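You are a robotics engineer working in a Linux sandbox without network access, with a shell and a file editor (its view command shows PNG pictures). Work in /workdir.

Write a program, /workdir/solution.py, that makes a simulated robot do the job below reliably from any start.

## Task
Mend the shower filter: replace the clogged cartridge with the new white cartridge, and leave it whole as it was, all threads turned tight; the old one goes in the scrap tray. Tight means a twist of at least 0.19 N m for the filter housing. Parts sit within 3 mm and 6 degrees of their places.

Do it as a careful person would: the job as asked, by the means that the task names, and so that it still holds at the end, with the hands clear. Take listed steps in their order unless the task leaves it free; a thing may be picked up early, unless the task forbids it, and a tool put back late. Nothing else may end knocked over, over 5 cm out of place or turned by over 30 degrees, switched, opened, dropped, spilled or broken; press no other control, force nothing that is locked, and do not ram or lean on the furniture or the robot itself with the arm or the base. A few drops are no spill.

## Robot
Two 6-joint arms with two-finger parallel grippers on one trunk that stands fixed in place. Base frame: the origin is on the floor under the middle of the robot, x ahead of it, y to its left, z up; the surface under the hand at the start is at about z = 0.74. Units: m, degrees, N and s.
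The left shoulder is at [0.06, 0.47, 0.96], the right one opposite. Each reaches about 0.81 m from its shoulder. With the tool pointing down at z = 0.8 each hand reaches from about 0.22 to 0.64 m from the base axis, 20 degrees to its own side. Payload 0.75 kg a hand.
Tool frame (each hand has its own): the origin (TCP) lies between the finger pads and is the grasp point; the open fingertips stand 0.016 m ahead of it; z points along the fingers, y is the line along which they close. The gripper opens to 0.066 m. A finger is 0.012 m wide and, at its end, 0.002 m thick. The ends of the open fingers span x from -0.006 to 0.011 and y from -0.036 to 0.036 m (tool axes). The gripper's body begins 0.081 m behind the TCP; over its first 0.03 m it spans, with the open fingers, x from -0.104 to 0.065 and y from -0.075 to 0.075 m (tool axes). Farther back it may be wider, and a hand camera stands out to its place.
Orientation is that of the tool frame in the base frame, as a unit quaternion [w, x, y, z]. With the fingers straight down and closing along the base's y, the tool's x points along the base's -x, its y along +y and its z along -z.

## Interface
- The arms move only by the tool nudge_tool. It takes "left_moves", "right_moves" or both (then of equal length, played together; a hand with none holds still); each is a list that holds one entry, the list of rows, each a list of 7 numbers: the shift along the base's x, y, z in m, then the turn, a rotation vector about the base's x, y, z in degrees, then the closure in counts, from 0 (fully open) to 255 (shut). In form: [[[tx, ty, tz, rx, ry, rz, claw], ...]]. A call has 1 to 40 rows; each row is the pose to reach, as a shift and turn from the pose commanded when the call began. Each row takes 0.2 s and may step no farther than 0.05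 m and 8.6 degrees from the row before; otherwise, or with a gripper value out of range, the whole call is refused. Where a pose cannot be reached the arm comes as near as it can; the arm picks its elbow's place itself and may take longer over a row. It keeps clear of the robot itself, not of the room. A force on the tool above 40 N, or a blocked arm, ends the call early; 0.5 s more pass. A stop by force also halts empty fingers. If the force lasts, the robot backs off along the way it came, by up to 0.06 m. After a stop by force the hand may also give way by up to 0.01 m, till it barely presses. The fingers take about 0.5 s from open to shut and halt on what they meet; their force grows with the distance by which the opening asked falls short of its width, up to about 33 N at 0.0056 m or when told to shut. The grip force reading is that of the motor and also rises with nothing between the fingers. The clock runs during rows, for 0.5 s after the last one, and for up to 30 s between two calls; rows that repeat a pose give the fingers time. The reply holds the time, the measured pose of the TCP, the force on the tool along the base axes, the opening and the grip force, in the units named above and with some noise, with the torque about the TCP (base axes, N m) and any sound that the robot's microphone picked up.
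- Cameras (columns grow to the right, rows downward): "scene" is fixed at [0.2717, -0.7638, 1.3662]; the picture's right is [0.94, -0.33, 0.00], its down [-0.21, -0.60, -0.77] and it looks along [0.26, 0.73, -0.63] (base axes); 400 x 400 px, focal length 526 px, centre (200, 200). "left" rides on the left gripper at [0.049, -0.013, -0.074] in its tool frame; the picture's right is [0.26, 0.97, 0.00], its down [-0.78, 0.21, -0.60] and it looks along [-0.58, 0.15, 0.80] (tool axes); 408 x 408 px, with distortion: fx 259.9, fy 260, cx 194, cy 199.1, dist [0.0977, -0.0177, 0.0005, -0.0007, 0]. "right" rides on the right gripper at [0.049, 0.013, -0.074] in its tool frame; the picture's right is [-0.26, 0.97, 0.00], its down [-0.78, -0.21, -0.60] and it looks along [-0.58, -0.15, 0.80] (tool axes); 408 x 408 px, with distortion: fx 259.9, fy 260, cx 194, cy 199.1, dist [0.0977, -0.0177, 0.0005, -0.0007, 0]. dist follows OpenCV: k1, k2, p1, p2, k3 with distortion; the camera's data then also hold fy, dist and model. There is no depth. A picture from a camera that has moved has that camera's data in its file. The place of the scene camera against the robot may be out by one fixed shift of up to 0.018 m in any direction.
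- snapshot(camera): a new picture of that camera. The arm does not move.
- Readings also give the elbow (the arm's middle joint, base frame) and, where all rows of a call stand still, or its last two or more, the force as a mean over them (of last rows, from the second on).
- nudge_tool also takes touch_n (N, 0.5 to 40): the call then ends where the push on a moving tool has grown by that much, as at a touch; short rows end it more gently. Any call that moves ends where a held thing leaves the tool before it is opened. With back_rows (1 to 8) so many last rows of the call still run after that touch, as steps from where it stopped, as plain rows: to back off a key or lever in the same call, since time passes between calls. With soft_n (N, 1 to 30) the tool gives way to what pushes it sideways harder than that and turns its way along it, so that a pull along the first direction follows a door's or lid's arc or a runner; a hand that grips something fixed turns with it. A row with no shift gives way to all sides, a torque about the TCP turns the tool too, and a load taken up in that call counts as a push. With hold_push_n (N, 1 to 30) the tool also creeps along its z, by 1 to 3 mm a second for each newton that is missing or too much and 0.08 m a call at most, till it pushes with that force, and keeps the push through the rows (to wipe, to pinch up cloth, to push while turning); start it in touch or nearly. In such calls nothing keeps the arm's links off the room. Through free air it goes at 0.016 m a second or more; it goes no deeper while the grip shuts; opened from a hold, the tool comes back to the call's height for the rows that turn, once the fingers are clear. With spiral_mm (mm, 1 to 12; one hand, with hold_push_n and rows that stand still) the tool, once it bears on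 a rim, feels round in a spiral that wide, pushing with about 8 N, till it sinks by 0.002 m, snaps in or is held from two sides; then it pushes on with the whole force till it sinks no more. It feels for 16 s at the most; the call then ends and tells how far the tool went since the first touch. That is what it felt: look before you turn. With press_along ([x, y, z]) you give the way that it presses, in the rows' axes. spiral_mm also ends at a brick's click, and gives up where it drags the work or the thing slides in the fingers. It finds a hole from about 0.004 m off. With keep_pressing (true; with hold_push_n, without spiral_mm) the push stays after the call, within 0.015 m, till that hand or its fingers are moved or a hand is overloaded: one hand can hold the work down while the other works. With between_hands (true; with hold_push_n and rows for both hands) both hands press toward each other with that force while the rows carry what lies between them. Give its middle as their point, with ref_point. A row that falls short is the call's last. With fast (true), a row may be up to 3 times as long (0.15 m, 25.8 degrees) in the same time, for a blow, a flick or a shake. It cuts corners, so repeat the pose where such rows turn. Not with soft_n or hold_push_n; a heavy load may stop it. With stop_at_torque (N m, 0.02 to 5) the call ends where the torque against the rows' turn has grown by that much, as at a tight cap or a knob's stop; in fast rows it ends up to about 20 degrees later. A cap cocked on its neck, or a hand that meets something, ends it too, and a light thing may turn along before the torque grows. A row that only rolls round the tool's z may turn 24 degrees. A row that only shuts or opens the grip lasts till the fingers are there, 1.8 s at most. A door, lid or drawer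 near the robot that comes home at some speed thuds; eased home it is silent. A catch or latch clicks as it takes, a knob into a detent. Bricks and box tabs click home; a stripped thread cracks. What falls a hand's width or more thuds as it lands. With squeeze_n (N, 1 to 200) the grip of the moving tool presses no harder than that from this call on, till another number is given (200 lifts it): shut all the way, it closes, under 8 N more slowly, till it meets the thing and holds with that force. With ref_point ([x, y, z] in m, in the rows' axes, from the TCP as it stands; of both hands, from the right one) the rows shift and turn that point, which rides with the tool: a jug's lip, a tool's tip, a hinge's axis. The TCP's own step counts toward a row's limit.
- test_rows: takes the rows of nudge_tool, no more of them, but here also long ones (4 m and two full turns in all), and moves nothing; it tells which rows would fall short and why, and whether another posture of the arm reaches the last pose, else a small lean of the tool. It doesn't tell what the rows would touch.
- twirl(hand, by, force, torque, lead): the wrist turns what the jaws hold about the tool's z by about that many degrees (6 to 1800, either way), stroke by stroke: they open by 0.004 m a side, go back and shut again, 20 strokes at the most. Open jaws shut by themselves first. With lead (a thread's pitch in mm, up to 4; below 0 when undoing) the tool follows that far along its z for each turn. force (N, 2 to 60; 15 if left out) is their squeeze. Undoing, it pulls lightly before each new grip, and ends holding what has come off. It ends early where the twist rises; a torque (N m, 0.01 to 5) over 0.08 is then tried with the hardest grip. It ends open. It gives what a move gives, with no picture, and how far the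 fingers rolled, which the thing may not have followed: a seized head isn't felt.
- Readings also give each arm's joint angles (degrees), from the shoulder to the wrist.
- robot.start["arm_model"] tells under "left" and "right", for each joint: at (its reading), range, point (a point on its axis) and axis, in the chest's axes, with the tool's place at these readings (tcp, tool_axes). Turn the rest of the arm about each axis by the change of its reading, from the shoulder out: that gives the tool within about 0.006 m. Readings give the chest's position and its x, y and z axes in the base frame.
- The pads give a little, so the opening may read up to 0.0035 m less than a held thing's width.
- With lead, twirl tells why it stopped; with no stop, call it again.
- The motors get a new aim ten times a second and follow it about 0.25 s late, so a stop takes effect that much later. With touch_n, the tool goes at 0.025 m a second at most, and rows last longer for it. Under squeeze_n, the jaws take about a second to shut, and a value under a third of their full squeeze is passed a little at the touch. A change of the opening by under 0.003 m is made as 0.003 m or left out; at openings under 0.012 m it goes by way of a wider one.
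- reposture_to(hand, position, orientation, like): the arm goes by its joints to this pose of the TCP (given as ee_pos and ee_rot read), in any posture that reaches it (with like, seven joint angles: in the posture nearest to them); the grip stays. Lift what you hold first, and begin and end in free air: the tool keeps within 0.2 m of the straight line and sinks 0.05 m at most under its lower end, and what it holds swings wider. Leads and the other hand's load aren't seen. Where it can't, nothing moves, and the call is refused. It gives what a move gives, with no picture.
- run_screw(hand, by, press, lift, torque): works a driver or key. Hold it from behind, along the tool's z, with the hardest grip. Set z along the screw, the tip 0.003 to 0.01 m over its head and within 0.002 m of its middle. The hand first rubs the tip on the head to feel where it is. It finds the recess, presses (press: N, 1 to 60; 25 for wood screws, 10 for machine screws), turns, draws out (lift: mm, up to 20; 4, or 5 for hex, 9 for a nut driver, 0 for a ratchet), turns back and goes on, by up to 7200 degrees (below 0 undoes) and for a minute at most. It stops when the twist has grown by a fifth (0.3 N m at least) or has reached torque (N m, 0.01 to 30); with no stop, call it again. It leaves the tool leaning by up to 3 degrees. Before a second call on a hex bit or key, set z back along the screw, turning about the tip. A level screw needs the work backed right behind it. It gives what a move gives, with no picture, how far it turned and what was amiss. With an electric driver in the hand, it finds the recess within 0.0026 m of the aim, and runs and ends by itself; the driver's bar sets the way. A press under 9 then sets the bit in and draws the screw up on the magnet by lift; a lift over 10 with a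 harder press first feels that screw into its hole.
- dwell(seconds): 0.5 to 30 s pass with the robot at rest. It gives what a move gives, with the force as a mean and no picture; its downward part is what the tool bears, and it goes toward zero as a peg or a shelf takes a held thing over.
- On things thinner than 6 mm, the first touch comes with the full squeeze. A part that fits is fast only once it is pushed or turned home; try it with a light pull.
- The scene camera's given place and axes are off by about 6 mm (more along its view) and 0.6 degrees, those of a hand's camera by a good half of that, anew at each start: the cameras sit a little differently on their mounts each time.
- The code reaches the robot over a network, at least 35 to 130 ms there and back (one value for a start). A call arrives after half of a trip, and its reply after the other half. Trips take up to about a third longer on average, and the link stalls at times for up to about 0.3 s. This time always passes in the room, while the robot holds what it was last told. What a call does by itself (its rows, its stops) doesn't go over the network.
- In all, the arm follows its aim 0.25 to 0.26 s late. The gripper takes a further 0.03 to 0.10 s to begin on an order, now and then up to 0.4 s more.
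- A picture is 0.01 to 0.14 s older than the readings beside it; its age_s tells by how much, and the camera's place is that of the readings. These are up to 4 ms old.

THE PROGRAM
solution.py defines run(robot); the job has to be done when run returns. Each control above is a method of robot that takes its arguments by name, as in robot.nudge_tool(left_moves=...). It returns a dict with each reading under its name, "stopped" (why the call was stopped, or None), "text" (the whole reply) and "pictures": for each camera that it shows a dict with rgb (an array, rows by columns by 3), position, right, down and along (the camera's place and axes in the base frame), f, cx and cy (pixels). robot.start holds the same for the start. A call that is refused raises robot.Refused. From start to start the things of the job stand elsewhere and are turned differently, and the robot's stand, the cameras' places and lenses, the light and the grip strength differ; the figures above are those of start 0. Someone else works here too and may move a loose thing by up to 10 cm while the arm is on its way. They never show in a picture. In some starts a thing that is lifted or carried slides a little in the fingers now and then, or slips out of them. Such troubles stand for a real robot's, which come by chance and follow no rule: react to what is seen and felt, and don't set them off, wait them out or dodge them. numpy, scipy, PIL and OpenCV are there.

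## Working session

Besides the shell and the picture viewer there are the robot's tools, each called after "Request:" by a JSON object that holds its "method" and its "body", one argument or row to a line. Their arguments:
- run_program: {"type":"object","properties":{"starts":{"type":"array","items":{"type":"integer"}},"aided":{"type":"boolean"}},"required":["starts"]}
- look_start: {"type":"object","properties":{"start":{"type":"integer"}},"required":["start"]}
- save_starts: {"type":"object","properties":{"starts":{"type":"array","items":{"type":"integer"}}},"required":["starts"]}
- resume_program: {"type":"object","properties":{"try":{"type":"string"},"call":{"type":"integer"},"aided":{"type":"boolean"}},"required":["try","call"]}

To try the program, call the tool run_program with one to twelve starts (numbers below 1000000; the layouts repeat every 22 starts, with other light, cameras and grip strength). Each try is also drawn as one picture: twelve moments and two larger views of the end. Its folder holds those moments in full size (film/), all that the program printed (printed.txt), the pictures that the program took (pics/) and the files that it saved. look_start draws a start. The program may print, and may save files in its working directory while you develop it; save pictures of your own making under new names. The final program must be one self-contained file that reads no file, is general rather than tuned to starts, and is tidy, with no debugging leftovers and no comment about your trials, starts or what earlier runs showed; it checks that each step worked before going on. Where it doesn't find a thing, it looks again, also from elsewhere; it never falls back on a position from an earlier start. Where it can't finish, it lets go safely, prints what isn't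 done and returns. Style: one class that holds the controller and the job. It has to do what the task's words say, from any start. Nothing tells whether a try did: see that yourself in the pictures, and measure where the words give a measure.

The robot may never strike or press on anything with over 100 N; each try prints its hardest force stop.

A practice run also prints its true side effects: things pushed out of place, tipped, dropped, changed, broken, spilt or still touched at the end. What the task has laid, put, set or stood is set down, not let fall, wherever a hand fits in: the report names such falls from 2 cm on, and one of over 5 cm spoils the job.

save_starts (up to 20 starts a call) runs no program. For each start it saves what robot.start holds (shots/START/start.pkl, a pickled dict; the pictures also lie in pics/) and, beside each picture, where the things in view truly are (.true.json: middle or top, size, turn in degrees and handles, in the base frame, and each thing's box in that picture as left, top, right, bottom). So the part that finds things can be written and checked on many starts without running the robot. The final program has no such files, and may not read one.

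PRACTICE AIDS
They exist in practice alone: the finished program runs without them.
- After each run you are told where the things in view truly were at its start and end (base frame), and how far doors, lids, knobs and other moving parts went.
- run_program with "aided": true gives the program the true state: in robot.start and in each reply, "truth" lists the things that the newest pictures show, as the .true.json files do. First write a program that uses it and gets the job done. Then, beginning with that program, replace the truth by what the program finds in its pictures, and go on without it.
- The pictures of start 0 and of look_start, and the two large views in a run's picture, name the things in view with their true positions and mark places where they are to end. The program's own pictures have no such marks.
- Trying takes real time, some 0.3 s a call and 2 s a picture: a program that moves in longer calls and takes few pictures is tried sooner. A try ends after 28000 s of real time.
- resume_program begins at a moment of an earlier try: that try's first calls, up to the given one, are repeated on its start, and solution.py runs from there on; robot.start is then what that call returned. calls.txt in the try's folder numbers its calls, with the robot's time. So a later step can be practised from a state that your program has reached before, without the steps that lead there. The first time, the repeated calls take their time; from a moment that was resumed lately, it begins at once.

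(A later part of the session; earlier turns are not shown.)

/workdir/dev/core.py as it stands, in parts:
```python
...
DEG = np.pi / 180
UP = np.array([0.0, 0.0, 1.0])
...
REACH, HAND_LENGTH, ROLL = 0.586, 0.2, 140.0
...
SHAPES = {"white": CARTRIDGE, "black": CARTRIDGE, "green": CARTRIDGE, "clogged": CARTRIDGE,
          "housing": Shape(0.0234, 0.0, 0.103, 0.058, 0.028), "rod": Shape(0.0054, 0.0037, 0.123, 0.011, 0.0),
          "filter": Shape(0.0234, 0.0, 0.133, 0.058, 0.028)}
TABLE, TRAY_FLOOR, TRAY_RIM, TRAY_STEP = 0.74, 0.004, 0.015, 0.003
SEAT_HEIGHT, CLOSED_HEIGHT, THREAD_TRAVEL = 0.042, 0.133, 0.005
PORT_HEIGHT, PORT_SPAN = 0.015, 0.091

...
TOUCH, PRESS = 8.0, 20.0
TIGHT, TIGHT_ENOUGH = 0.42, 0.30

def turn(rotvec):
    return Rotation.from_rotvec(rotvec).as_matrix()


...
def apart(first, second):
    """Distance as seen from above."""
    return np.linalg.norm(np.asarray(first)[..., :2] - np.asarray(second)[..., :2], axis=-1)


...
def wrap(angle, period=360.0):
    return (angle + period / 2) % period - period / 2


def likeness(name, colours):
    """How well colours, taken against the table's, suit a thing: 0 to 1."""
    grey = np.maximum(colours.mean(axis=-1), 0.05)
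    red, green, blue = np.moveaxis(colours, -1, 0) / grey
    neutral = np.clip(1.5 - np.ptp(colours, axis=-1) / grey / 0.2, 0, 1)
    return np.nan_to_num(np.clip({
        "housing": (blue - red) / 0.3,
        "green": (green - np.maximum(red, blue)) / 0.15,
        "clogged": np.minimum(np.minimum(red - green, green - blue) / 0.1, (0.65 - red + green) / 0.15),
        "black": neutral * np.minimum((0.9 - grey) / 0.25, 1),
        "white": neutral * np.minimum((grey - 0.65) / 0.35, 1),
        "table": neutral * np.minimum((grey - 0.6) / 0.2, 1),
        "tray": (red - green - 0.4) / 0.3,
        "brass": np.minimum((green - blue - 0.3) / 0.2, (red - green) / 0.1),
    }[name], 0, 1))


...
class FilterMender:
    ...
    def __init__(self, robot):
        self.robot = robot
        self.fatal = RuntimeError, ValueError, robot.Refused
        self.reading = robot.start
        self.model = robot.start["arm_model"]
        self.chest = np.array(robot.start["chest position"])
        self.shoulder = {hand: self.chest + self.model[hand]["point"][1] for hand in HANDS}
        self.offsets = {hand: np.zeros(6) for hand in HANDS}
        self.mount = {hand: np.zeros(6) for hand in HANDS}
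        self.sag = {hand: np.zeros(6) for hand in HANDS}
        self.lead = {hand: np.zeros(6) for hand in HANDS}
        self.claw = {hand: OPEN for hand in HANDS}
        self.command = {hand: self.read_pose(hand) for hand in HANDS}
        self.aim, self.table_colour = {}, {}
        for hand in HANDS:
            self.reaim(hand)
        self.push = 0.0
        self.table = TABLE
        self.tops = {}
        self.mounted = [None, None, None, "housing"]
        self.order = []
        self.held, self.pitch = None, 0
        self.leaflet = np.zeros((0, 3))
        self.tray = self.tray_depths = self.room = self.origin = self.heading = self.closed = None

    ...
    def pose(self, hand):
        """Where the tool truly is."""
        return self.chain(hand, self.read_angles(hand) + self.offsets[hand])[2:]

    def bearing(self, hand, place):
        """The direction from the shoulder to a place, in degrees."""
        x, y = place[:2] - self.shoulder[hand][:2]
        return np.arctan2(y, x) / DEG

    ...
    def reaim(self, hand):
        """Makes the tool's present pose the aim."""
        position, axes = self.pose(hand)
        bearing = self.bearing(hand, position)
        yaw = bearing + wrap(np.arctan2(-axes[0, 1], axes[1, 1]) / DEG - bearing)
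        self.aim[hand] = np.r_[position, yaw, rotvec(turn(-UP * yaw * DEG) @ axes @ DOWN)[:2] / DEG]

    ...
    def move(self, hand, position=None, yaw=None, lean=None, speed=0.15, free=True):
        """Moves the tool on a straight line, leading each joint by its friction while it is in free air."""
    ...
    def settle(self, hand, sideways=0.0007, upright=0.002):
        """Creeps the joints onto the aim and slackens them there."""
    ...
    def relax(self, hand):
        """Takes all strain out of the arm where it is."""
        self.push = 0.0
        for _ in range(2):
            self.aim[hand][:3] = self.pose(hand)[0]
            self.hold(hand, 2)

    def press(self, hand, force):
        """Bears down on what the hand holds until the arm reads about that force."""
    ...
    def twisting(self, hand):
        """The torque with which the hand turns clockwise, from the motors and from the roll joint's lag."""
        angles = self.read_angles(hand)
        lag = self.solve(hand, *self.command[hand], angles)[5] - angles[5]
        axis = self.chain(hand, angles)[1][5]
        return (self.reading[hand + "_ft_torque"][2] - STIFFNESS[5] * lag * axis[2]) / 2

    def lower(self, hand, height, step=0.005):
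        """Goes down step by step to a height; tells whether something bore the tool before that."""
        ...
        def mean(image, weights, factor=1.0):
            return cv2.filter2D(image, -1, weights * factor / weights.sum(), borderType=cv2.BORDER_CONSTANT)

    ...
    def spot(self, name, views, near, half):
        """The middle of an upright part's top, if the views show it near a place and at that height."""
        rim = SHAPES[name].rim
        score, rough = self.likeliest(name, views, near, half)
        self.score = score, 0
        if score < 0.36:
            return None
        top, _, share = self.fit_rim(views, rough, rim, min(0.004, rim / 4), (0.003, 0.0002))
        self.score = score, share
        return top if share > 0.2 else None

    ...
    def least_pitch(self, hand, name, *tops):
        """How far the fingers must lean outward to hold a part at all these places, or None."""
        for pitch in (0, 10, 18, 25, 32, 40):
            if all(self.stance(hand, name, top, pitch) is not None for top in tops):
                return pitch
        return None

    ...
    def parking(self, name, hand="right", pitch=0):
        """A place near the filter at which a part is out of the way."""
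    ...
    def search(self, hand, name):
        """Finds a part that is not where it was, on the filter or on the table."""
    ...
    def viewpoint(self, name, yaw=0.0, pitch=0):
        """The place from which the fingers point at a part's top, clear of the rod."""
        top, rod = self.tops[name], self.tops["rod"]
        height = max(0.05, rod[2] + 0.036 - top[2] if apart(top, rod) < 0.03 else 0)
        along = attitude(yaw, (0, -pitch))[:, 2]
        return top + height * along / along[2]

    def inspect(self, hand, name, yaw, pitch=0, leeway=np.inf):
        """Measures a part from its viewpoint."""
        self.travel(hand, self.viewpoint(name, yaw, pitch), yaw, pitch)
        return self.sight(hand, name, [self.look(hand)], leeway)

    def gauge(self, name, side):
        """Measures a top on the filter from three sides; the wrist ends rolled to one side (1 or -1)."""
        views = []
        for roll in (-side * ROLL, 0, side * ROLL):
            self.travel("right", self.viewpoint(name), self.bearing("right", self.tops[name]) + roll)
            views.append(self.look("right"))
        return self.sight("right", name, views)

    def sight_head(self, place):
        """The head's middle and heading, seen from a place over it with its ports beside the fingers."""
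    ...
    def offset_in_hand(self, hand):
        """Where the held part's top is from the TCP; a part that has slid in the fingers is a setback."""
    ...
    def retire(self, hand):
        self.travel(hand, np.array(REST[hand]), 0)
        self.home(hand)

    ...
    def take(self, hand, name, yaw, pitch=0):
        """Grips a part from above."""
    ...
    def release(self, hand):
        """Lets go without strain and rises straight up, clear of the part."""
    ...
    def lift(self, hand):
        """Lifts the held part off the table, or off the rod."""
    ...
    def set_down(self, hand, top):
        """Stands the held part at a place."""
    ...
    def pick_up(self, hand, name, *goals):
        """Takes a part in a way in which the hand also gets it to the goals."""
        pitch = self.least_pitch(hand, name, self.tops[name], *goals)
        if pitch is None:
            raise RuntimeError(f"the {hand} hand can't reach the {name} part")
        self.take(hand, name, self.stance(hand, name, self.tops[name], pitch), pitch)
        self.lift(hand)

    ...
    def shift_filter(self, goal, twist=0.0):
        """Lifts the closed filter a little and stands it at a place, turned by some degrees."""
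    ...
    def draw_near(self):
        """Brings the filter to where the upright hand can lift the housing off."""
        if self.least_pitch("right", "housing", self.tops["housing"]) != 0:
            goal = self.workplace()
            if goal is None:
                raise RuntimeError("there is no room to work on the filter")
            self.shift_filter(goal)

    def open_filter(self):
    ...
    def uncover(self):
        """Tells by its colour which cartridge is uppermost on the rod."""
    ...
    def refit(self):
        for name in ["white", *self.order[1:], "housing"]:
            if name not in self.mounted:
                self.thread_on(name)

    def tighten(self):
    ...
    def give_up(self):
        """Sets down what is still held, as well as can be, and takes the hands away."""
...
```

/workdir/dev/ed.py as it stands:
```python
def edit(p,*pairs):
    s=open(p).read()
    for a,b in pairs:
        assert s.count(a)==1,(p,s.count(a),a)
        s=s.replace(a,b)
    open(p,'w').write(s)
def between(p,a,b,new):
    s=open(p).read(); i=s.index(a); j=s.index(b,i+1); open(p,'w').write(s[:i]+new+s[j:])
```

```bash
cd /workdir/dev; cat p_job.py
```

```text
    # Keeping track

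    def seat(self, name):
        """Where a part's top is when it sits on the filter."""
        below = len([other for other in self.mounted if other != name])
        height = CLOSED_HEIGHT if name == "housing" else SEAT_HEIGHT + (below + 1) * CARTRIDGE.height
        return self.tops["rod"] + UP * (height - SHAPES["rod"].height)

    def note(self, name, top):
        """Records where a part's top is; what is on the filter goes with it."""
        together = ["rod", *self.mounted]
        if name in together:
            for other in set(together) & set(self.tops):
                self.tops[other] = at_height(top, self.tops[other][2])
        self.tops[name] = top

    def lookouts(self, hand, place):
        """Ever wider sets of views: from round a place, then of the whole table."""
        place = at_height(place * max(1.0, 0.36 / apart(place, self.chest)), self.table + 0.24)
        bearing, views = self.bearing(hand, place), []
        for roll in (-100, -35, 35, 100):
            self.travel(hand, place + turn(UP * (bearing + roll) * DEG) @ [-0.05, 0, 0], bearing + roll)
            views.append(self.look(hand))
        yield views
        for shift in SWEEP_SHIFTS:
            yield self.sweep(hand, shift)

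    def search(self, hand, name):
        """Finds a part that is not where it was, on the filter or on the table."""
        known = self.tops[name]
        for views in self.lookouts(hand, known):
            if name == "rod":
                head = self.spot_head(views, known, 0.15)
                if head is not None:
                    return self.note(name, at_height(head[0], known[2]))
                continue
            seated, on_rod = self.likeliest(name, views, self.seat(name), 0.15)
            loose, on_table = self.likeliest(name, views, at_height(known, self.table + SHAPES[name].height), 0.35)
            top = self.spot(name, views, on_rod if seated > loose else on_table, 0.005)
            if top is not None:
                self.mounted = [other for other in self.mounted if other != name] + [name] * int(seated > loose)
                return self.note(name, top)
        raise RuntimeError(f"the {name} part can't be found")

    def sight(self, hand, name, views, leeway=np.inf):
        """Measures a part; it is a setback if it is not there, or has moved by more than the leeway."""
        known = self.tops[name]
        seen = self.spot(name, views, known, 0.012 if name == "rod" else 0.035)
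        if seen is None:
            self.search(hand, name)
            raise InterruptedError(f"the {name} part was not where it had been")
        self.note(name, at_height(seen, known[2]) if name == "rod" else seen)
        if apart(seen, known) > leeway:
            raise InterruptedError(f"the {name} part has moved by {apart(seen, known):.3f} m")
        return self.tops[name]

    def viewpoint(self, name, yaw=0.0, pitch=0):
        """The place from which the fingers point at a part's top, clear of the rod."""
        top, rod = self.tops[name], self.tops["rod"]
        height = max(0.05, rod[2] + 0.036 - top[2] if apart(top, rod) < 0.03 else 0)
        along = attitude(yaw, (0, -pitch))[:, 2]
        return top + height * along / along[2]

    def inspect(self, hand, name, yaw, pitch=0, leeway=np.inf):
        """Measures a part from its viewpoint."""
        self.travel(hand, self.viewpoint(name, yaw, pitch), yaw, pitch)
        return self.sight(hand, name, [self.look(hand)], leeway)

    def gauge(self, name, side):
        """Measures a top on the filter from three sides; the wrist ends rolled to one side (1 or -1)."""
        views = []
        for roll in (-side * ROLL, 0, side * ROLL):
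            self.travel("right", self.viewpoint(name), self.bearing("right", self.tops[name]) + roll)
            views.append(self.look("right"))
        return self.sight("right", name, views)

    def sight_head(self, place):
        """The head's middle and heading, seen from a place over it with its ports beside the fingers."""
        rod = self.tops["rod"]
        bearing = self.bearing("right", rod)
        for change in (0, 30, -30, 60, -60, 90):
            self.travel("right", place, bearing + wrap(self.heading + 90 + change - bearing, 180))
            head = self.spot_head([self.look("right")], rod, 0.012)
            if head is not None and apart(head[0], rod) < 0.006:
                return head
        raise InterruptedError("the filter is not where it was measured")

    def offset_in_hand(self, hand):
        """Where the held part's top is from the TCP; a part that has slid in the fingers is a setback."""
        view = self.look(hand)
        tcp = self.pose(hand)[0]
        due = tcp + UP * SHAPES[self.held].depth
        top = self.spot(self.held, [view], due, 0.01)
        if top is None or np.linalg.norm(top - due) > 0.007:
            raise InterruptedError(f"the {self.held} part has slid in the fingers")
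        return top - tcp

    # Handling

    def travel(self, hand, goal, yaw, pitch=0):
        """Rises over all that stands on the way, crosses, and comes down to the goal."""
        start = self.aim[hand][:3]
        path = np.linspace(start, goal, 20)
        hanging = SHAPES[self.held].height - SHAPES[self.held].depth if self.held else 0.016
        clear = max([0.0] + [top[2] + hanging + 0.02 for name, top in self.tops.items()
                             if name != self.held and apart(path, top).min() < 0.14])
        if start[2] < clear - 0.002:
            high = at_height(start, clear)
            self.move(hand, high, lean=self.lean_for(hand, high, self.aim[hand][3], -self.aim[hand][5]), speed=0.05)
        high = at_height(goal, max(goal[2], clear))
        self.move(hand, high, yaw, self.lean_for(hand, high, yaw, pitch))
        if goal[2] < clear - 0.002:
            self.move(hand, goal, lean=self.lean_for(hand, goal, yaw, pitch), speed=0.08)

    def retire(self, hand):
        self.travel(hand, np.array(REST[hand]), 0)
        self.home(hand)

    def holding(self, hand, name):
        return abs(self.reading[hand + "_grip_width"] - SHAPES[name].width) < 0.004

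    def take(self, hand, name, yaw, pitch=0):
        """Grips a part from above."""
        top = self.inspect(hand, name, yaw, pitch)
        self.move(hand, self.viewpoint(name, yaw, pitch))
        self.move(hand, top + 0.025 * UP, lean=(0, -pitch), speed=0.08)
        top = self.sight(hand, name, [self.look(hand)], 0.004)
        self.move(hand, top + 0.025 * UP)
        self.settle(hand, 0.001, 0.004)
        if self.lower(hand, top[2] - SHAPES[name].depth, 0.027):
            raise InterruptedError(f"the fingers did not get round the {name} part")
        self.settle(hand)
        self.grip(hand, SHUT)
        if not self.holding(hand, name):
            raise InterruptedError(f"the {name} part is not in the grip")
        self.held, self.pitch = name, pitch
        self.relax(hand)

    def release(self, hand):
        """Lets go without strain and rises straight up, clear of the part."""
        depth = SHAPES[self.held].depth if self.held else SHAPES["housing"].depth
        self.reaim(hand)
        self.relax(hand)
        self.grip(hand, OPEN)
        self.held = None
        self.move(hand, self.aim[hand][:3] + UP * (depth + 0.04), speed=0.06)

    def lift(self, hand):
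        """Lifts the held part off the table, or off the rod."""
        name = self.held
        base = self.tops["rod"][2] if name in self.mounted else self.table
        height = base + SHAPES[name].height - SHAPES[name].depth + 0.02
        self.move(hand, at_height(self.aim[hand], height), speed=0.03)
        self.mounted = [other for other in self.mounted if other != name]
        self.settle(hand, 0.005, 0.004)

    def touch_down(self, hand, top):
        """Lowers the held part until it stands, lets go, and sees that it is there."""
        name = self.held
        self.settle(hand, 0.002, 0.004)
        height = top[2] - SHAPES[name].depth
        if not self.lower(hand, height - 0.03) or abs(self.pose(hand)[0][2] - height) > 0.018:
            raise InterruptedError(f"the {name} part did not come to stand")
        self.note(name, at_height(self.pose(hand)[0], top[2]))
        self.release(hand)
        self.sight(hand, name, [self.look(hand)], 0.02)

    def set_down(self, hand, top):
        """Stands the held part at a place."""
        name = self.held
        yaw = self.stance(hand, name, top, self.pitch, self.aim[hand][3])
        if yaw is None:
            raise InterruptedError(f"the {hand} hand can't bring the {name} part there")
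        self.travel(hand, top + UP * (0.015 - SHAPES[name].depth), yaw, self.pitch)
        self.touch_down(hand, top)

    def pick_up(self, hand, name, *goals):
        """Takes a part in a way in which the hand also gets it to the goals."""
        pitch = self.least_pitch(hand, name, self.tops[name], *goals)
        if pitch is None:
            raise RuntimeError(f"the {hand} hand can't reach the {name} part")
        self.take(hand, name, self.stance(hand, name, self.tops[name], pitch), pitch)
        self.lift(hand)

    def thread_on(self, name):
        """Takes a part from the table and slides it down over the rod."""
        if self.least_pitch("right", name, self.tops[name]):
            self.pick_up("right", name)
            self.set_down("right", self.parking(name, "right", self.pitch))
        rod = self.gauge("rod", 1)
        self.pick_up("right", name)
        self.sight_head(rod + UP * (SHAPES[name].height - SHAPES[name].depth + 0.02))
        offset = self.offset_in_hand("right")
        self.move("right", rod + UP * (SHAPES[name].height + 0.005) - offset, speed=0.05)
        self.settle("right")
        seat = self.seat(name) + UP * (THREAD_TRAVEL if name == "housing" else 0.0)
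        self.lower("right", seat[2] - offset[2] - 0.02)
        short = self.pose("right")[0][2] + offset[2] - seat[2]
        if abs(short) > 0.005:
            raise InterruptedError(f"the {name} part stopped {short:.3f} m from its seat")
        self.mounted.append(name)
        self.tops[name] = seat
        self.release("right")
        self.inspect("right", name, self.aim["right"][3], leeway=0.01)

    def screw(self, way, step):
        """One stroke of the held housing, undoing (1) or tightening (-1); returns the last torque against it."""
        end = self.bearing("right", self.aim["right"]) + way * ROLL
        self.press("right", PRESS)
        torques = [0.0]
        while way * (end - self.aim["right"][3]) > 1 and (way > 0 or torques[-1] < TIGHT):
            angle = min(4.0 if way < 0 and torques[-1] > 0.14 else step, abs(end - self.aim["right"][3]))
            self.move("right", yaw=self.aim["right"][3] + way * angle, free=False)
            torques.append(-way * self.twisting("right"))
            self.push += np.clip(PRESS - self.reading["right_contact_force"][2], -6, 6) / 3
            self.push = min(self.push, PRESS + 12)
            if way < 0 and len(torques) > 8 and TIGHT_ENOUGH < max(torques[-4:]) < max(torques[-8:-4]) + 0.03:
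                return max(torques[-4:])
        return torques[-1]

    def shift_filter(self, goal, twist=0.0):
        """Lifts the closed filter a little and stands it at a place, turned by some degrees."""
        top = self.tops["housing"]
        goal = at_height(goal, top[2])
        pitch = self.least_pitch("right", "filter", top, goal)
        if pitch is None:
            raise RuntimeError("the right hand can't reach the filter")
        farther = max(top, goal, key=lambda place: apart(place, self.shoulder["right"]))
        yaw = self.stance("right", "filter", farther, pitch)
        self.take("right", "housing", yaw - twist / 2, pitch)
        self.move("right", self.aim["right"][:3] + 0.025 * UP, speed=0.03)
        self.settle("right", 0.005, 0.003)
        self.move("right", at_height(goal, self.aim["right"][2]), yaw + twist / 2, speed=0.06)
        self.touch_down("right", goal)

    def recover(self):
        """After a setback: sets down what is still held, and frees the hands."""
        for hand in HANDS:
            name = self.held
            if self.claw[hand] == SHUT and name and self.holding(hand, name):
                if name in self.mounted:
                    self.lower(hand, self.seat(name)[2] - SHAPES[name].depth - 0.01)
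                    self.release(hand)
                else:
                    self.set_down(hand, self.parking(name, hand, self.pitch))
            elif self.claw[hand] == SHUT or self.aim[hand][2] < self.table + 0.14:
                self.release(hand)

    # The job

    def calibrated_views(self, hand):
        """Sweeps the table with a hand until its calibration succeeds; gives the views and the tracked points."""
        views = []
        for shift in SWEEP_SHIFTS:
            views += self.sweep(hand, shift)
            points = self.calibrate(hand, views)
            if points is not None:
                self.reaim(hand)
                pixels = np.concatenate([view["soft"][::4, ::4].reshape(-1, 3) for view in views])
                bright = pixels.mean(axis=1) > 0.6 * np.percentile(pixels.mean(axis=1), 90)
                self.table_colour[hand] = np.median(pixels[bright], axis=0)
                return views, points
        raise RuntimeError(f"the {hand} arm can't be calibrated")

    def find_tray(self):
        for shift in SWEEP_SHIFTS:
            if self.tray is None:
                self.spot_tray(self.sweep("left", shift))
        if self.tray is None:
            raise RuntimeError("the scrap tray can't be found")

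    def survey(self):
        for hand in HANDS:
            self.home(hand)
        self.spot_tray(self.calibrated_views("left")[0])
        self.retire("left")
        views, points = self.calibrated_views("right")
        self.note_leaflet(points)
        for shift in (*SWEEP_SHIFTS, None):
            housing = self.spot("housing", views, at_height(WORK_AREA, TABLE + CLOSED_HEIGHT), 0.35)
            white = self.spot("white", views, at_height(WORK_AREA, TABLE + CARTRIDGE.height), 0.35)
            head = None if housing is None else self.spot_head(views, housing, 0.004, 0.03)
            if head is not None and white is not None:
                break
            if shift is None:
                raise RuntimeError("the filter or the new cartridge can't be found")
            views = self.sweep("right", shift)
        self.table = (housing[2] - CLOSED_HEIGHT + white[2] - CARTRIDGE.height) / 2
        self.tops = {"housing": housing, "white": white, "rod": housing + UP * (SHAPES["rod"].height - CLOSED_HEIGHT)}
        self.origin, self.heading = housing, head[1]
        self.map_table(views)

    def draw_near(self):
        """Brings the filter to where the upright hand can lift the housing off."""
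        if self.least_pitch("right", "housing", self.tops["housing"]) != 0:
            goal = self.workplace()
            if goal is None:
                raise RuntimeError("there is no room to work on the filter")
            self.shift_filter(goal)

    def open_filter(self):
        for _ in range(9):
            if "housing" not in self.mounted:
                return
            self.draw_near()
            top = self.gauge("housing", -1)
            if self.closed is None:
                self.closed = top[2]
                self.tops["rod"][2] = top[2] + SHAPES["rod"].height - CLOSED_HEIGHT
            self.take("right", "housing", self.bearing("right", top) - ROLL)
            self.screw(1, 35.0)
            if top[2] - self.closed < THREAD_TRAVEL - 0.001:
                self.release("right")
                continue
            self.reaim("right")
            self.relax("right")
            self.lift("right")
            self.set_down("right", self.parking("housing"))
        raise RuntimeError("the housing does not come loose")

    def uncover(self):
        """Tells by its colour which cartridge is uppermost on the rod."""
        for _ in range(2):
            self.travel("right", self.viewpoint("rod"), self.bearing("right", self.tops["rod"]))
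            views = [self.look("right")]
            for name in sorted({"green", "black", "clogged"} - set(self.tops)):
                top = self.spot(name, views, self.seat(name) - UP * CARTRIDGE.height, 0.02)
                if top is not None:
                    self.mounted[-1] = name
                    self.order.insert(0, name)
                    return self.note(name, top)
            self.search("right", "rod")
        raise RuntimeError("the next cartridge can't be made out")

    def lay_aside(self, name):
        """The right hand parks a cartridge; the clogged one goes where the left hand gets it."""
        place = self.handover() if name == "clogged" else self.parking(name)
        if place is None:
            raise RuntimeError("there is no place that both hands reach")
        self.pick_up("right", name, place)
        self.set_down("right", place)

    def strip(self):
        """Takes the cartridges off the rod, down to the clogged one."""
        while "clogged" in self.mounted or "clogged" not in self.tops:
            if self.mounted[-1] is None:
                self.uncover()
            self.lay_aside(self.mounted[-1])

    def scrap(self):
        """The left hand takes the clogged cartridge to the tray."""
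        if self.least_pitch("left", "clogged", self.tops["clogged"]) is None:
            self.retire("left")
            self.lay_aside("clogged")
        self.retire("right")
        self.find_tray()
        self.pick_up("left", "clogged", self.tray)
        yaw = self.stance("left", "clogged", self.tray, self.pitch)
        self.travel("left", self.tray - 0.1 * attitude(yaw, (0, -self.pitch))[:, 2], yaw, self.pitch)
        self.check_tray(self.look("left"))
        self.set_down("left", self.tray)
        self.check_tray(self.look("left"))
        self.retire("left")
        del self.tops["clogged"]

    def refit(self):
        for name in ["white", *self.order[1:], "housing"]:
            if name not in self.mounted:
                self.thread_on(name)

    def tighten(self):
        torque = 0.0
        for _ in range(9):
            top = self.gauge("housing", 1)
            if torque > TIGHT_ENOUGH:
                if top[2] - self.closed > 0.0015:
                    raise RuntimeError("the housing has jammed before it was home")
                return
            self.take("right", "housing", self.bearing("right", top) + ROLL)
            torque = self.screw(-1, 35.0 if top[2] - self.closed > 0.0025 else 12.0)
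            self.release("right")
        raise RuntimeError("the housing does not get tight")

    def put_back(self):
        """Stands the filter as it stood."""
        self.inspect("right", "housing", self.bearing("right", self.tops["housing"]))
        twist = wrap(self.heading - self.sight_head(self.viewpoint("housing"))[1], 180)
        if abs(twist) > 12:
            self.shift_filter(self.tops["housing"], twist)
        if apart(self.tops["housing"], self.origin) > 0.02:
            self.shift_filter(self.origin)
        self.retire("right")

    def give_up(self):
        """Sets down what is still held, as well as can be, and takes the hands away."""
        with suppress(InterruptedError, *self.fatal):
            self.recover()
        for hand in HANDS:
            with suppress(InterruptedError, *self.fatal):
                if self.claw[hand] == SHUT:
                    self.lower(hand, self.table)
                    self.release(hand)
                self.retire(hand)

    def persist(self, step):
        """Carries out a step, anew after each setback."""
        for attempt in range(8):
            try:
                if attempt:
                    self.recover()
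                return step()
            except InterruptedError as setback:
                print(f"Setback: {setback}")
        raise RuntimeError("too many setbacks")

    def mend(self):
        steps = [("looking over the table", self.survey), ("taking the housing off", self.open_filter),
                 ("taking the clogged cartridge out", self.strip), ("scrapping the clogged cartridge", self.scrap),
                 ("putting the filter together", self.refit), ("tightening the housing", self.tighten),
                 ("putting the filter back in its place", self.put_back)]
        try:
            while steps:
                self.persist(steps[0][1])
                steps.pop(0)
            print("The filter is mended.")
        except self.fatal as trouble:
            self.give_up()
            print(f"Stopped: {trouble}. Not done: {', '.join(name for name, _ in steps)}.")


def run(robot):
    FilterMender(robot).mend()
```

```bash
cd /workdir/dev; cat drive.py; cat harness.py; cat ed.py; cat mk.sh; cat ctx.sh; cat off.py; cat t6.py; cat ../solution.py; ls
```

```text
import sys; sys.path.insert(0,'/workdir/dev')
import core, traceback, builtins
from core import *
from harness import *
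NAMES={'housing':'filter housing','rod':'filter head','white':'white cartridge','black':'black cartridge','green':'green cartridge','clogged':'clogged cartridge'}
def fmt(x):
    if isinstance(x,np.ndarray) and x.size<=3: return str((x*1000).round(1))
    if isinstance(x,(float,np.floating)): return f'{x:.3f}'
    if isinstance(x,list) and x and isinstance(x[0],dict): return f'<{len(x)}v>'
    if isinstance(x,tuple): return '('+' '.join(fmt(y) for y in x)+')'
    return str(x)[:40]
class Logged(FilterMender):
    depth=0
    def look(s,h):
        v=FilterMender.look(s,h); w={k:x for k,x in v.items() if k!='soft'}
        w.update(truth=dict(s.robot.truth),tag=sys._getframe(1).f_code.co_name+' '+str(s.held or ''),pose=s.pose(h),cal=(s.mount[h].copy(),s.offsets[h].copy()),call=s.robot.n(),width=s.reading[h+'_grip_width'],held=s.held,tops={k:x.copy() for k,x in s.tops.items()},mounted=list(s.mounted))
        s.robot.notes.append(w); return v
    def spot(s,name,views,near,half):
        r=FilterMender.spot(s,name,views,near,half); t=s.robot.truth.get(NAMES[name])
        e='' if r is None or t is None else 'err '+fmt(r-np.r_[t['centre'][:2],t['foot_top_z'][1]])
        s.robot.pr(' '*s.depth+'  spot',name,len(views),fmt(r),np.round(s.score,2),e); return r
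    def spot_head(s,views,near,half,*a):
        r=FilterMender.spot_head(s,views,near,half,*a); s.robot.pr(' '*s.depth+'  head',len(views),fmt(r),round(s.score[0],2),fmt(near),s.robot.ts('head')); return r
    def twisting(s,h):
        r=FilterMender.twisting(s,h); s.robot.pr(' '*s.depth+f"  tw {r:.2f} Tz {s.reading[h+'_ft_torque'][2]} yaw {s.aim[h][3]:.0f} Fz {s.reading[h+'_contact_force'][2]} push {s.push:.0f}",fmt(s.pose(h)[0]-s.aim[h][:3]),s.robot.ts('head','housing')); return r
def traced(n,state=False,ck=False):
    def f(s,*a,**k):
        if ck: s.robot.ck(s,f'{s.robot.n()}')
        c=s.robot.n(); s.robot.pr(' '*s.depth+n,*map(fmt,a)); s.depth+=1
        try: r=getattr(FilterMender,n)(s,*a,**k)
        except BaseException as e:
            s.robot.pr(' '*s.depth+'!!',n,type(e).__name__,e); raise
        finally: s.depth-=1
        if state:
            h=a[0] if a and isinstance(a[0],str) and a[0] in HANDS else 'right'; nm=s.held or (a[1] if len(a)>1 and isinstance(a[1],str) else None)
            p,R=s.pose(h); s.robot.pr(' '*s.depth+' =',fmt(r),'tcp',fmt(p),'err',fmt(p-s.aim[h][:3]),'F',s.reading[h+'_contact_force'],'w',s.reading[h+'_grip_width'],s.reading[h+'_gripper_force'],s.robot.ts(NAMES[nm]) if nm else '')
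        return r
    setattr(Logged,n,f)
for n in 'search gauge sight_head release set_down pick_up shift_filter recover uncover draw_near calibrate touch_down check_tray find_tray right_up'.split():
    if hasattr(FilterMender,n): traced(n)
for n in 'take lift lower screw offset_in_hand'.split(): traced(n,True)
for n in 'survey open_filter strip scrap refit thread_on tighten put_back'.split(): traced(n,False,True)
def finish(spy,m,go):
    def pr(*a): builtins.print(spy.n(),*a); spy.pr('PRINT',*a)
    core.print=pr
    try: go()
    except Exception: builtins.print(traceback.format_exc()[-900:]); spy.pr(traceback.format_exc())
    finally:
        for n,r in spy.log[1:]: r.pop('pictures',None)
        spy.ck(m,'end'); spy.save(); builtins.print('calls',spy.n(),'t',m.reading['t'])
def run(robot):
    spy=Spy(robot); m=Logged(spy); finish(spy,m,m.mend)
import pickle, numpy as np, time, traceback
np.set_printoptions(precision=4,suppress=True,linewidth=200)
class Spy:
    def __init__(s,robot,base=0):
        s._r=robot; s.start=robot.start; s.Refused=robot.Refused; s.log=[('start',robot.start)]; s.truth={}; s._upd(robot.start); s.base=base; s.notes=[]
    def _upd(s,r):
        for t in r.get('truth',[]): s.truth[t['name']]=t
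    def __getattr__(s,n):
        def f(**kw):
            r=getattr(s._r,n)(**kw); r['_kw']=kw; s.log.append((n,r)); s._upd(r)
            ex=[l for l in r['text'].split('\n') if not l.startswith(('left_','right_','chest','t:','taken','stops so far')) and 'joints allow' not in l]
            if ex: s.pr('   >>',n,ex)
            return r
        return f
    def n(s): return len(s.log)-1+s.base
    def pr(s,*a):
        with open('dbg.txt','a') as f: print(s.n(),*a,file=f)
    def ts(s,*keys):
        o=[]
        for k in keys:
            for n,t in s.truth.items():
                if k in n and 'centre' in t: o.append(f"{k} {(np.array(t['centre'])*1000).round().astype(int)} y{t['yaw']:.0f} t{t['tilt']}")
        return ' | '.join(o)
    def tr(s,*keys): s.pr('    ',s.ts(*keys))
    def ck(s,m,label,**extra):
        pickle.dump((s.n(),{k:v for k,v in m.__dict__.items() if k not in('robot','fatal') and not callable(v)},s.truth,extra),open(f'ck_{label}.pkl','wb')); s.pr('CHECKPOINT',label)
    def save(s): pickle.dump(s.log,open('log.pkl','wb')); pickle.dump(s.notes,open('notes.pkl','wb'))
def resume(cls,robot,run,label):
    n,state,truth,extra=pickle.load(open(f'/workdir/runs/{run}/ck_{label}.pkl','rb'))
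    spy=Spy(robot,n); spy.truth={**truth,**spy.truth}; m=cls.__new__(cls); m.__dict__.update(state); m.robot=spy; m.fatal=RuntimeError,ValueError,robot.Refused
    return spy,m,extra
def show(m,h,tag='',*keys):
    from core import rotvec,attitude,DEG
    p,R=m.pose(h); a=m.aim[h]; r=m.reading
    m.robot.pr(tag,h[0],'aim',(a[:3]*1000).round(1),int(a[3]),'err',((p-a[:3])*1000).round(1),(rotvec(R@attitude(a[3],a[4:]).T)/DEG).round(1),'F',r[h+'_contact_force'],'Tz',r[h+'_ft_torque'][2],'w',r[h+'_grip_width'],m.robot.ts(*keys))
def snap(m,h,tag):
    v=m.look(h); v['truth']=dict(m.robot.truth); v['tag']=tag; v['pose']=m.pose(h); v['cal']=(m.mount[h].copy(),m.offsets[h].copy()); v['call']=m.robot.n(); v['width']=m.reading[h+'_grip_width']
    m.robot.notes.append({k:x for k,x in v.items() if k!='soft'}); return v
def edit(p,*pairs):
    s=open(p).read()
    for a,b in pairs:
        assert s.count(a)==1,(p,s.count(a),a)
        s=s.replace(a,b)
    open(p,'w').write(s)
def between(p,a,b,new):
    s=open(p).read(); i=s.index(a); j=s.index(b,i+1); open(p,'w').write(s[:i]+new+s[j:])
#!/bin/sh
cd /workdir/dev; (cat p_head.py; echo; cat p_see.py p_job.py) > core.py; python -c "import core"
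#!/bin/sh
awk -v a=$2 -v b=$3 '$1>=a && $1<=b' /workdir/runs/$1/dbg.txt | grep -v -E " tw |CHECKP|^[0-9]+ +!! (pick_up|strip|refit|thread_on|set_down|scrap)" | cut -c1-${4:-170}
from core import *
import pickle, json, sys, time
from vis import truth, draw, up, circle
class Fake:
    Refused=OSError
    def __init__(s,st): s.start=st
def load(run,cls=FilterMender):
    log=pickle.load(open(f'/workdir/runs/{run}/log.pkl','rb')); m=cls(Fake(log[0][1])); V={'left':[],'right':[],'scene':[]}; th={}
    for k,(n,r) in enumerate(log):
        if 'right_ee_pos' in r: m.reading=r
        for t in r.get('truth',[]): th[t['name']]=t
        if n=='snapshot':
            for c,p in r['pictures'].items():
                v=m.frame(c if c!='scene' else 'right',p); v['truth']=dict(th); v['call']=k; v['reading']=m.reading; V[c].append(v)
    return m,V
SH={'right':np.array([.06,-.47,0]),'left':np.array([.06,.47,0])}
def loadc(run):
    m,V=load(run); c=pickle.load(open('/workdir/dev/cal.pkl','rb'))[run]; m.mount,m.offsets=c[:2]; m.leaf=c[2] if len(c)>2 else None
    for h in HANDS:
        if not V[h]: continue
        px=np.concatenate([v['soft'][::4,::4].reshape(-1,3) for v in V[h]]); g=px.mean(1); m.table_colour[h]=np.median(px[(g>.6*np.percentile(g,90))],0)
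    return m,V
def top(th,name):
    t=th[name]; return np.r_[t['centre'][:2],t['foot_top_z'][1]]
def polar(p,h='right'):
    d=p-SH[h]; return np.array([np.hypot(*d[:2])*1000,np.degrees(np.arctan2(d[1],d[0])),p[2]*1000])
def notes(run):
    N=pickle.load(open(f'/workdir/runs/{run}/notes.pkl','rb'))
    for v in N: v['soft']=cv2.GaussianBlur(v['rgb'].astype(np.float32),(0,0),.7)
    return N
from off import *
import glob
ims=[]
def mk(r):
    log=pickle.load(open(f'/workdir/runs/{r}/log.pkl','rb')); m=FilterMender(Fake(log[0][1])); m.__dict__.update(pickle.load(open(f'/workdir/runs/{r}/ck_end.pkl','rb'))[1]); m.held=None; return m
if __name__=='__main__':
  for run,c in (('021_start27',492),('021_start28',555),('021_start37',413)):
    m=mk(run); N=[v for v in notes(run) if v['tag'].startswith('gauge')]; k=min(range(len(N)),key=lambda i:abs(N[i]['call']-c)); k=k//3*3; V=N[k:k+3]
    near=V[-1]['tops']['rod']; t=m.spot('rod',V,near,.012); print(t,m.score,near,V[-1]['truth']['filter head']['centre'])
    for v in V:
        p=m.project(v,t[None])[0]; x,y=np.int32(p); im=np.ascontiguousarray(v['rgb'][:,:,::-1]); K=5
        im=cv2.resize(cv2.copyMakeBorder(im,40,40,40,40,0)[y+10:y+70,x+10:x+70],None,fx=K,fy=K,interpolation=cv2.INTER_CUBIC)
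        a=np.arange(0,360,15)*DEG
        for q in m.project(v,t+.0054*np.c_[np.cos(a),np.sin(a),0*a]): cv2.circle(im,tuple(np.int32((q-[x-30,y-30]+.5)*K)),1,(0,0,255),-1)
        ims.append(im)
    g,c=m.plan(V,near,.014,.014/150); ims.append(np.uint8(np.nan_to_num(c[:300,:300,::-1]*170).clip(0,255)))
  cv2.imwrite('v.png',np.vstack([np.hstack(ims[i:i+4]) for i in range(0,len(ims),4)]))
import sys; sys.path.insert(0,'/workdir/dev')
from drive import run
__pycache__
ba.py
ba2.py
base.py
c1.pkl
c1.py
c10.py
c11.py
c2.py
c3.pkl
c3.py
c4.py
c5.py
c6.py
c7.py
c8.py
c9.py
cal.pkl
core.py
core_v1.py
ctx.sh
drive.py
e1.py
e2.pkl
e2.py
e3.py
ed.py
f1.py
harness.py
jl.py
m_left0.png
m_left1.png
m_right0.png
m_right1.png
m_scene0.png
m_scene1.png
mk.sh
mont.py
montage.py
nm.py
off.py
p_head.py
p_job.py
p_see.py
rodcases.pkl
sfm.py
shoves.py
t1.py
t10.py
t2.py
t3.py
t4.py
t5.py
t6.py
t7.py
t8.py
t9.py
tr_006_start15.pkl
tr_006_start2.pkl
v.png
vis.py
z.py
z1.png
z2.png
```

```bash
cd /workdir/dev; cat nm.py; cat shoves.py; ls ../runs | tail -30
```

```text
import sys,pickle,cv2,numpy as np
# nm.py run scale ncol [tag substrings or a:b]
N=pickle.load(open(f'/workdir/runs/{sys.argv[1]}/notes.pkl','rb')); k=float(sys.argv[2]); nc=int(sys.argv[3]); sel=sys.argv[4:]
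if sel and ':' in sel[0]: a,b=map(int,sel[0].split(':')); N=[v for v in N if a<=v['call']<=b]; sel=sel[1:]
ims=[]
for v in N:
    if sel and not any(s in v['tag'] for s in sel): continue
    im=cv2.resize(np.ascontiguousarray(v['rgb'][:,:,::-1]),None,fx=k,fy=k,interpolation=cv2.INTER_CUBIC if k>1 else cv2.INTER_AREA); cv2.putText(im,f"{v['call']} {v['tag']}",(4,14),0,.45,(0,255,255),1); ims.append(im)
while len(ims)%nc: ims.append(ims[0]*0)
cv2.imwrite('/workdir/dev/v.png',np.vstack([np.hstack(ims[i:i+nc]) for i in range(0,len(ims),nc)]))
import pickle,glob,sys,numpy as np
for r in sorted(sum([glob.glob(f'/workdir/runs/{a}_*') for a in sys.argv[1:]],[])):
    try: log=pickle.load(open(r+'/log.pkl','rb'))
    except Exception: continue
    last={}
    for k,(n,x) in enumerate(log):
        if 'left_ee_pos' in x: cur=x
        for t in x.get('truth',[]):
            if 'centre' not in t: continue
            c=np.array(t['centre'])
            if t['name'] in last:
                k0,c0=last[t['name']]
                d=np.linalg.norm(c-c0)
                near=any(y.get(h+'_grip_width',.066)<.062 and min(np.linalg.norm((y[h+'_ee_pos']-q)[:2]) for q in (c,c0))<.04 for _,y in log[k0:k+1] for h in('left','right'))
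                if d>0.012 and not near: print(r[14:],t['name'],k0,k,c0,c,round(d,3),t['tilt'],'L',cur['left_ee_pos'],'R',cur['right_ee_pos'])
            last[t['name']]=(k,c)
015_start22
016_start22
017_start22
018_start22
019_start22
019_start25
020_start23
020_start24
020_start26
020_start27
020_start28
020_start29
020_start30
020_start31
020_start32
020_start33
020_start34
020_start35
021_start23
021_start26
021_start27
021_start28
021_start29
021_start30
021_start32
021_start35
021_start36
021_start37
021_start38
021_start39
```

```bash
cd /workdir/dev; cp core.py core_v2.py; cat > e4.py <<'EOF'
from ed import *
edit('p_head.py',
 ('''        "black": neutral * np.minimum((0.9 - grey) / 0.25, 1),''','''        "black": neutral * np.minimum((1.0 - grey) / 0.3, 1),'''),
 ('''        "tray": (red - green - 0.4) / 0.3,''','''        "tray": np.minimum(red - green - 0.4, red - 2 * green + blue - 0.3) / 0.3,'''),
 ('''SEAT_HEIGHT, CLOSED_HEIGHT, THREAD_TRAVEL = 0.042, 0.133, 0.005
''','''SEAT_HEIGHT, CLOSED_HEIGHT, THREAD_TRAVEL, THREAD_ANGLE = 0.042, 0.133, 0.005, 900.0
'''),
 ('TIGHT, TIGHT_ENOUGH = 0.42, 0.30','TIGHT, TIGHT_ENOUGH = 0.46, 0.36'),
 ('''        self.order = []
''','''        self.order = []
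        self.unscrewed = 0.0
'''),
)
edit('p_see.py',
 ('''        if score < 0.36:''','''        if score < 0.25:'''),
 ('''        return top if share > 0.2 else None''','''        return top if score * (0.5 + share) > 0.4 else None'''),
)
edit('p_job.py',
 ('''        seen = self.spot(name, views, known, 0.012 if name == "rod" else 0.035)
        if seen is None:
            self.search(hand, name)
            raise InterruptedError(f"the {name} part was not where it had been")
''','''        spots = [self.spot(name, [view], known, 0.012 if name == "rod" else 0.035) for view in views]
        spots = [top for top in spots if top is not None]
        if 2 * len(spots) <= len(views):
            self.search(hand, name)
            raise InterruptedError(f"the {name} part was not where it had been")
        seen = np.mean(spots, axis=0)
'''),
 ('''        """The head's middle and heading, seen from a place over it with its ports beside the fingers."""''',
  '''        """The head's heading, seen from a place over it; None if it is not standing where it was measured."""'''),
 ('''                return head
        raise InterruptedError("the filter is not where it was measured")
''','''                return head[1]
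        return None
'''),
)
between('p_job.py','    def thread_on(self, name):','    def shift_filter(','''    def slide_on(self, name):
        """Slides the held part down over the rod and lets go; where it sits up, tries a little to each side."""
        offset = self.offset_in_hand("right")
        seat = self.seat(name) + UP * (THREAD_TRAVEL if name == "housing" else 0.0)
        over = self.tops["rod"] + UP * (SHAPES[name].height + (0.0 if name == "housing" else 0.005)) - offset
        for hop in [0 * UP, *(turn(UP * angle * DEG) @ [0.002, 0, 0] for angle in range(0, 720, 144))]:
            self.move("right", over + hop, speed=0.05)
            self.settle("right")
            self.lower("right", seat[2] - offset[2] - 0.02)
            short = self.pose("right")[0][2] + offset[2] - seat[2]
            if short < 0.005:
                break
            self.move("right", over + hop, speed=0.05)
        if abs(short) >= 0.005:
            raise InterruptedError(f"the {name} part stopped {short:.3f} m from its seat")
        self.mounted.append(name)
        self.tops[name], self.unscrewed = seat, THREAD_ANGLE
        self.release("right")
        self.inspect("right", name, self.aim["right"][3], leeway=0.01)

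    def thread_on(self, name):
        """Takes a part from the table and puts it on the filter."""
        if self.least_pitch("right", name, self.tops[name]):
            self.pick_up("right", name)
            self.set_down("right", self.parking(name, "right", self.pitch))
        self.gauge(self.mounted[-1] if self.mounted else "rod", 1)
        self.pick_up("right", name)
        if self.sight_head(self.tops["rod"] + UP * (SHAPES[name].height - SHAPES[name].depth + 0.02)) is None:
            raise InterruptedError("the filter is not where it was measured")
        self.slide_on(name)

    def screw(self, way):
        """One stroke of the held housing, undoing (1) or tightening (-1); tells whether it got tight."""
        end = self.bearing("right", self.aim["right"]) + way * ROLL
        force = min(PRESS, 0.7 * self.reading["right_gripper_force"])
        self.press("right", force)
        lowest = self.pose("right")[0][2] - 0.008
        torques = [0.0]
        while way * (end - self.aim["right"][3]) > 1 and self.pose("right")[0][2] > lowest:
            step = 35.0 if way > 0 else 4.0 if torques[-1] > 0.14 else 35.0 if self.unscrewed > 140 else 12.0
            angle = way * min(step, abs(end - self.aim["right"][3]))
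            self.move("right", yaw=self.aim["right"][3] + angle, free=False)
            self.unscrewed += angle
            torques.append(-way * self.twisting("right"))
            lacking = np.clip(force - self.reading["right_contact_force"][2], -6, 6)
            self.push = min(self.push + lacking / 3, force + 12)
            stalled = len(torques) > 8 and TIGHT_ENOUGH < max(torques[-4:]) < max(torques[-8:-4]) + 0.03
            if way < 0 and (torques[-1] > TIGHT or stalled):
                return True
        return False

''')
between('p_job.py','    def open_filter(self):','    def uncover(','''    def open_filter(self):
        for _ in range(12):
            if "housing" not in self.mounted:
                return
            self.draw_near()
            top = self.gauge("housing", -1)
            if self.closed is None:
                self.closed = top[2]
                self.tops["rod"][2] = top[2] + SHAPES["rod"].height - CLOSED_HEIGHT
            self.take("right", "housing", self.bearing("right", top) - ROLL)
            self.screw(1)
            if self.unscrewed < THREAD_ANGLE + 150 or top[2] - self.closed < THREAD_TRAVEL / 2:
                self.release("right")
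                continue
            self.reaim("right")
            self.relax("right")
            self.lift("right")
            if self.sight_head(self.aim["right"][:3]) is None:
                self.slide_on("housing")
            else:
                self.set_down("right", self.parking("housing"))
        raise RuntimeError("the housing does not come loose")

''')
between('p_job.py','    def tighten(self):','    def give_up(','''    def tighten(self):
        for _ in range(14):
            self.refit()
            top = self.gauge("housing", 1)
            self.take("right", "housing", self.bearing("right", top) + ROLL)
            tight = self.screw(-1)
            self.release("right")
            if tight:
                if self.unscrewed < THREAD_ANGLE / 3 or self.gauge("housing", 1)[2] - self.closed < 0.002:
                    return
                self.open_filter()
        raise RuntimeError("the housing does not get tight")

    def put_back(self):
        """Stands the filter as it stood."""
        self.inspect("right", "housing", self.bearing("right", self.tops["housing"]))
        heading = self.sight_head(self.viewpoint("housing"))
        if heading is None:
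            raise InterruptedError("the filter's ports can't be made out")
        twist = wrap(self.heading - heading, 180)
        if abs(twist) > 12:
            self.shift_filter(self.tops["housing"], twist)
        if apart(self.tops["housing"], self.origin) > 0.02:
            self.shift_filter(self.origin)
        self.retire("right")

''')
EOF
python e4.py && ./mk.sh; sed -i "s/check_tray find_tray right_up/check_tray find_tray slide_on right_up/" drive.py; grep -n "start36\|Setback\|PRINT" ../runs/021_start36/dbg.txt | head; ./ctx.sh 021_start36 586 640
```

```text
270:582 PRINT Setback: stopped in row 9 (right hand): the held thing left the tool; the commanded pose is now the measured one
290:674 PRINT Setback: the housing part was not where it had been
303:688 PRINT Stopped: the right hand can't reach the housing part. Not done: putting the filter together, tightening the housing, putting the filter back in its place.
586 refit
586  thread_on housing
586   gauge rod 1
595      spot rod 3 [ 438.3 -122.7  862. ] [0.54 0.66] err [-1.7  8.3 -1. ]
595   pick_up right housing
595    take right housing 38.626 0
599       spot housing 1 None [0.07 0.  ] 
599     search right housing
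612        spot housing 4 None [0.58 0.1 ] 
```

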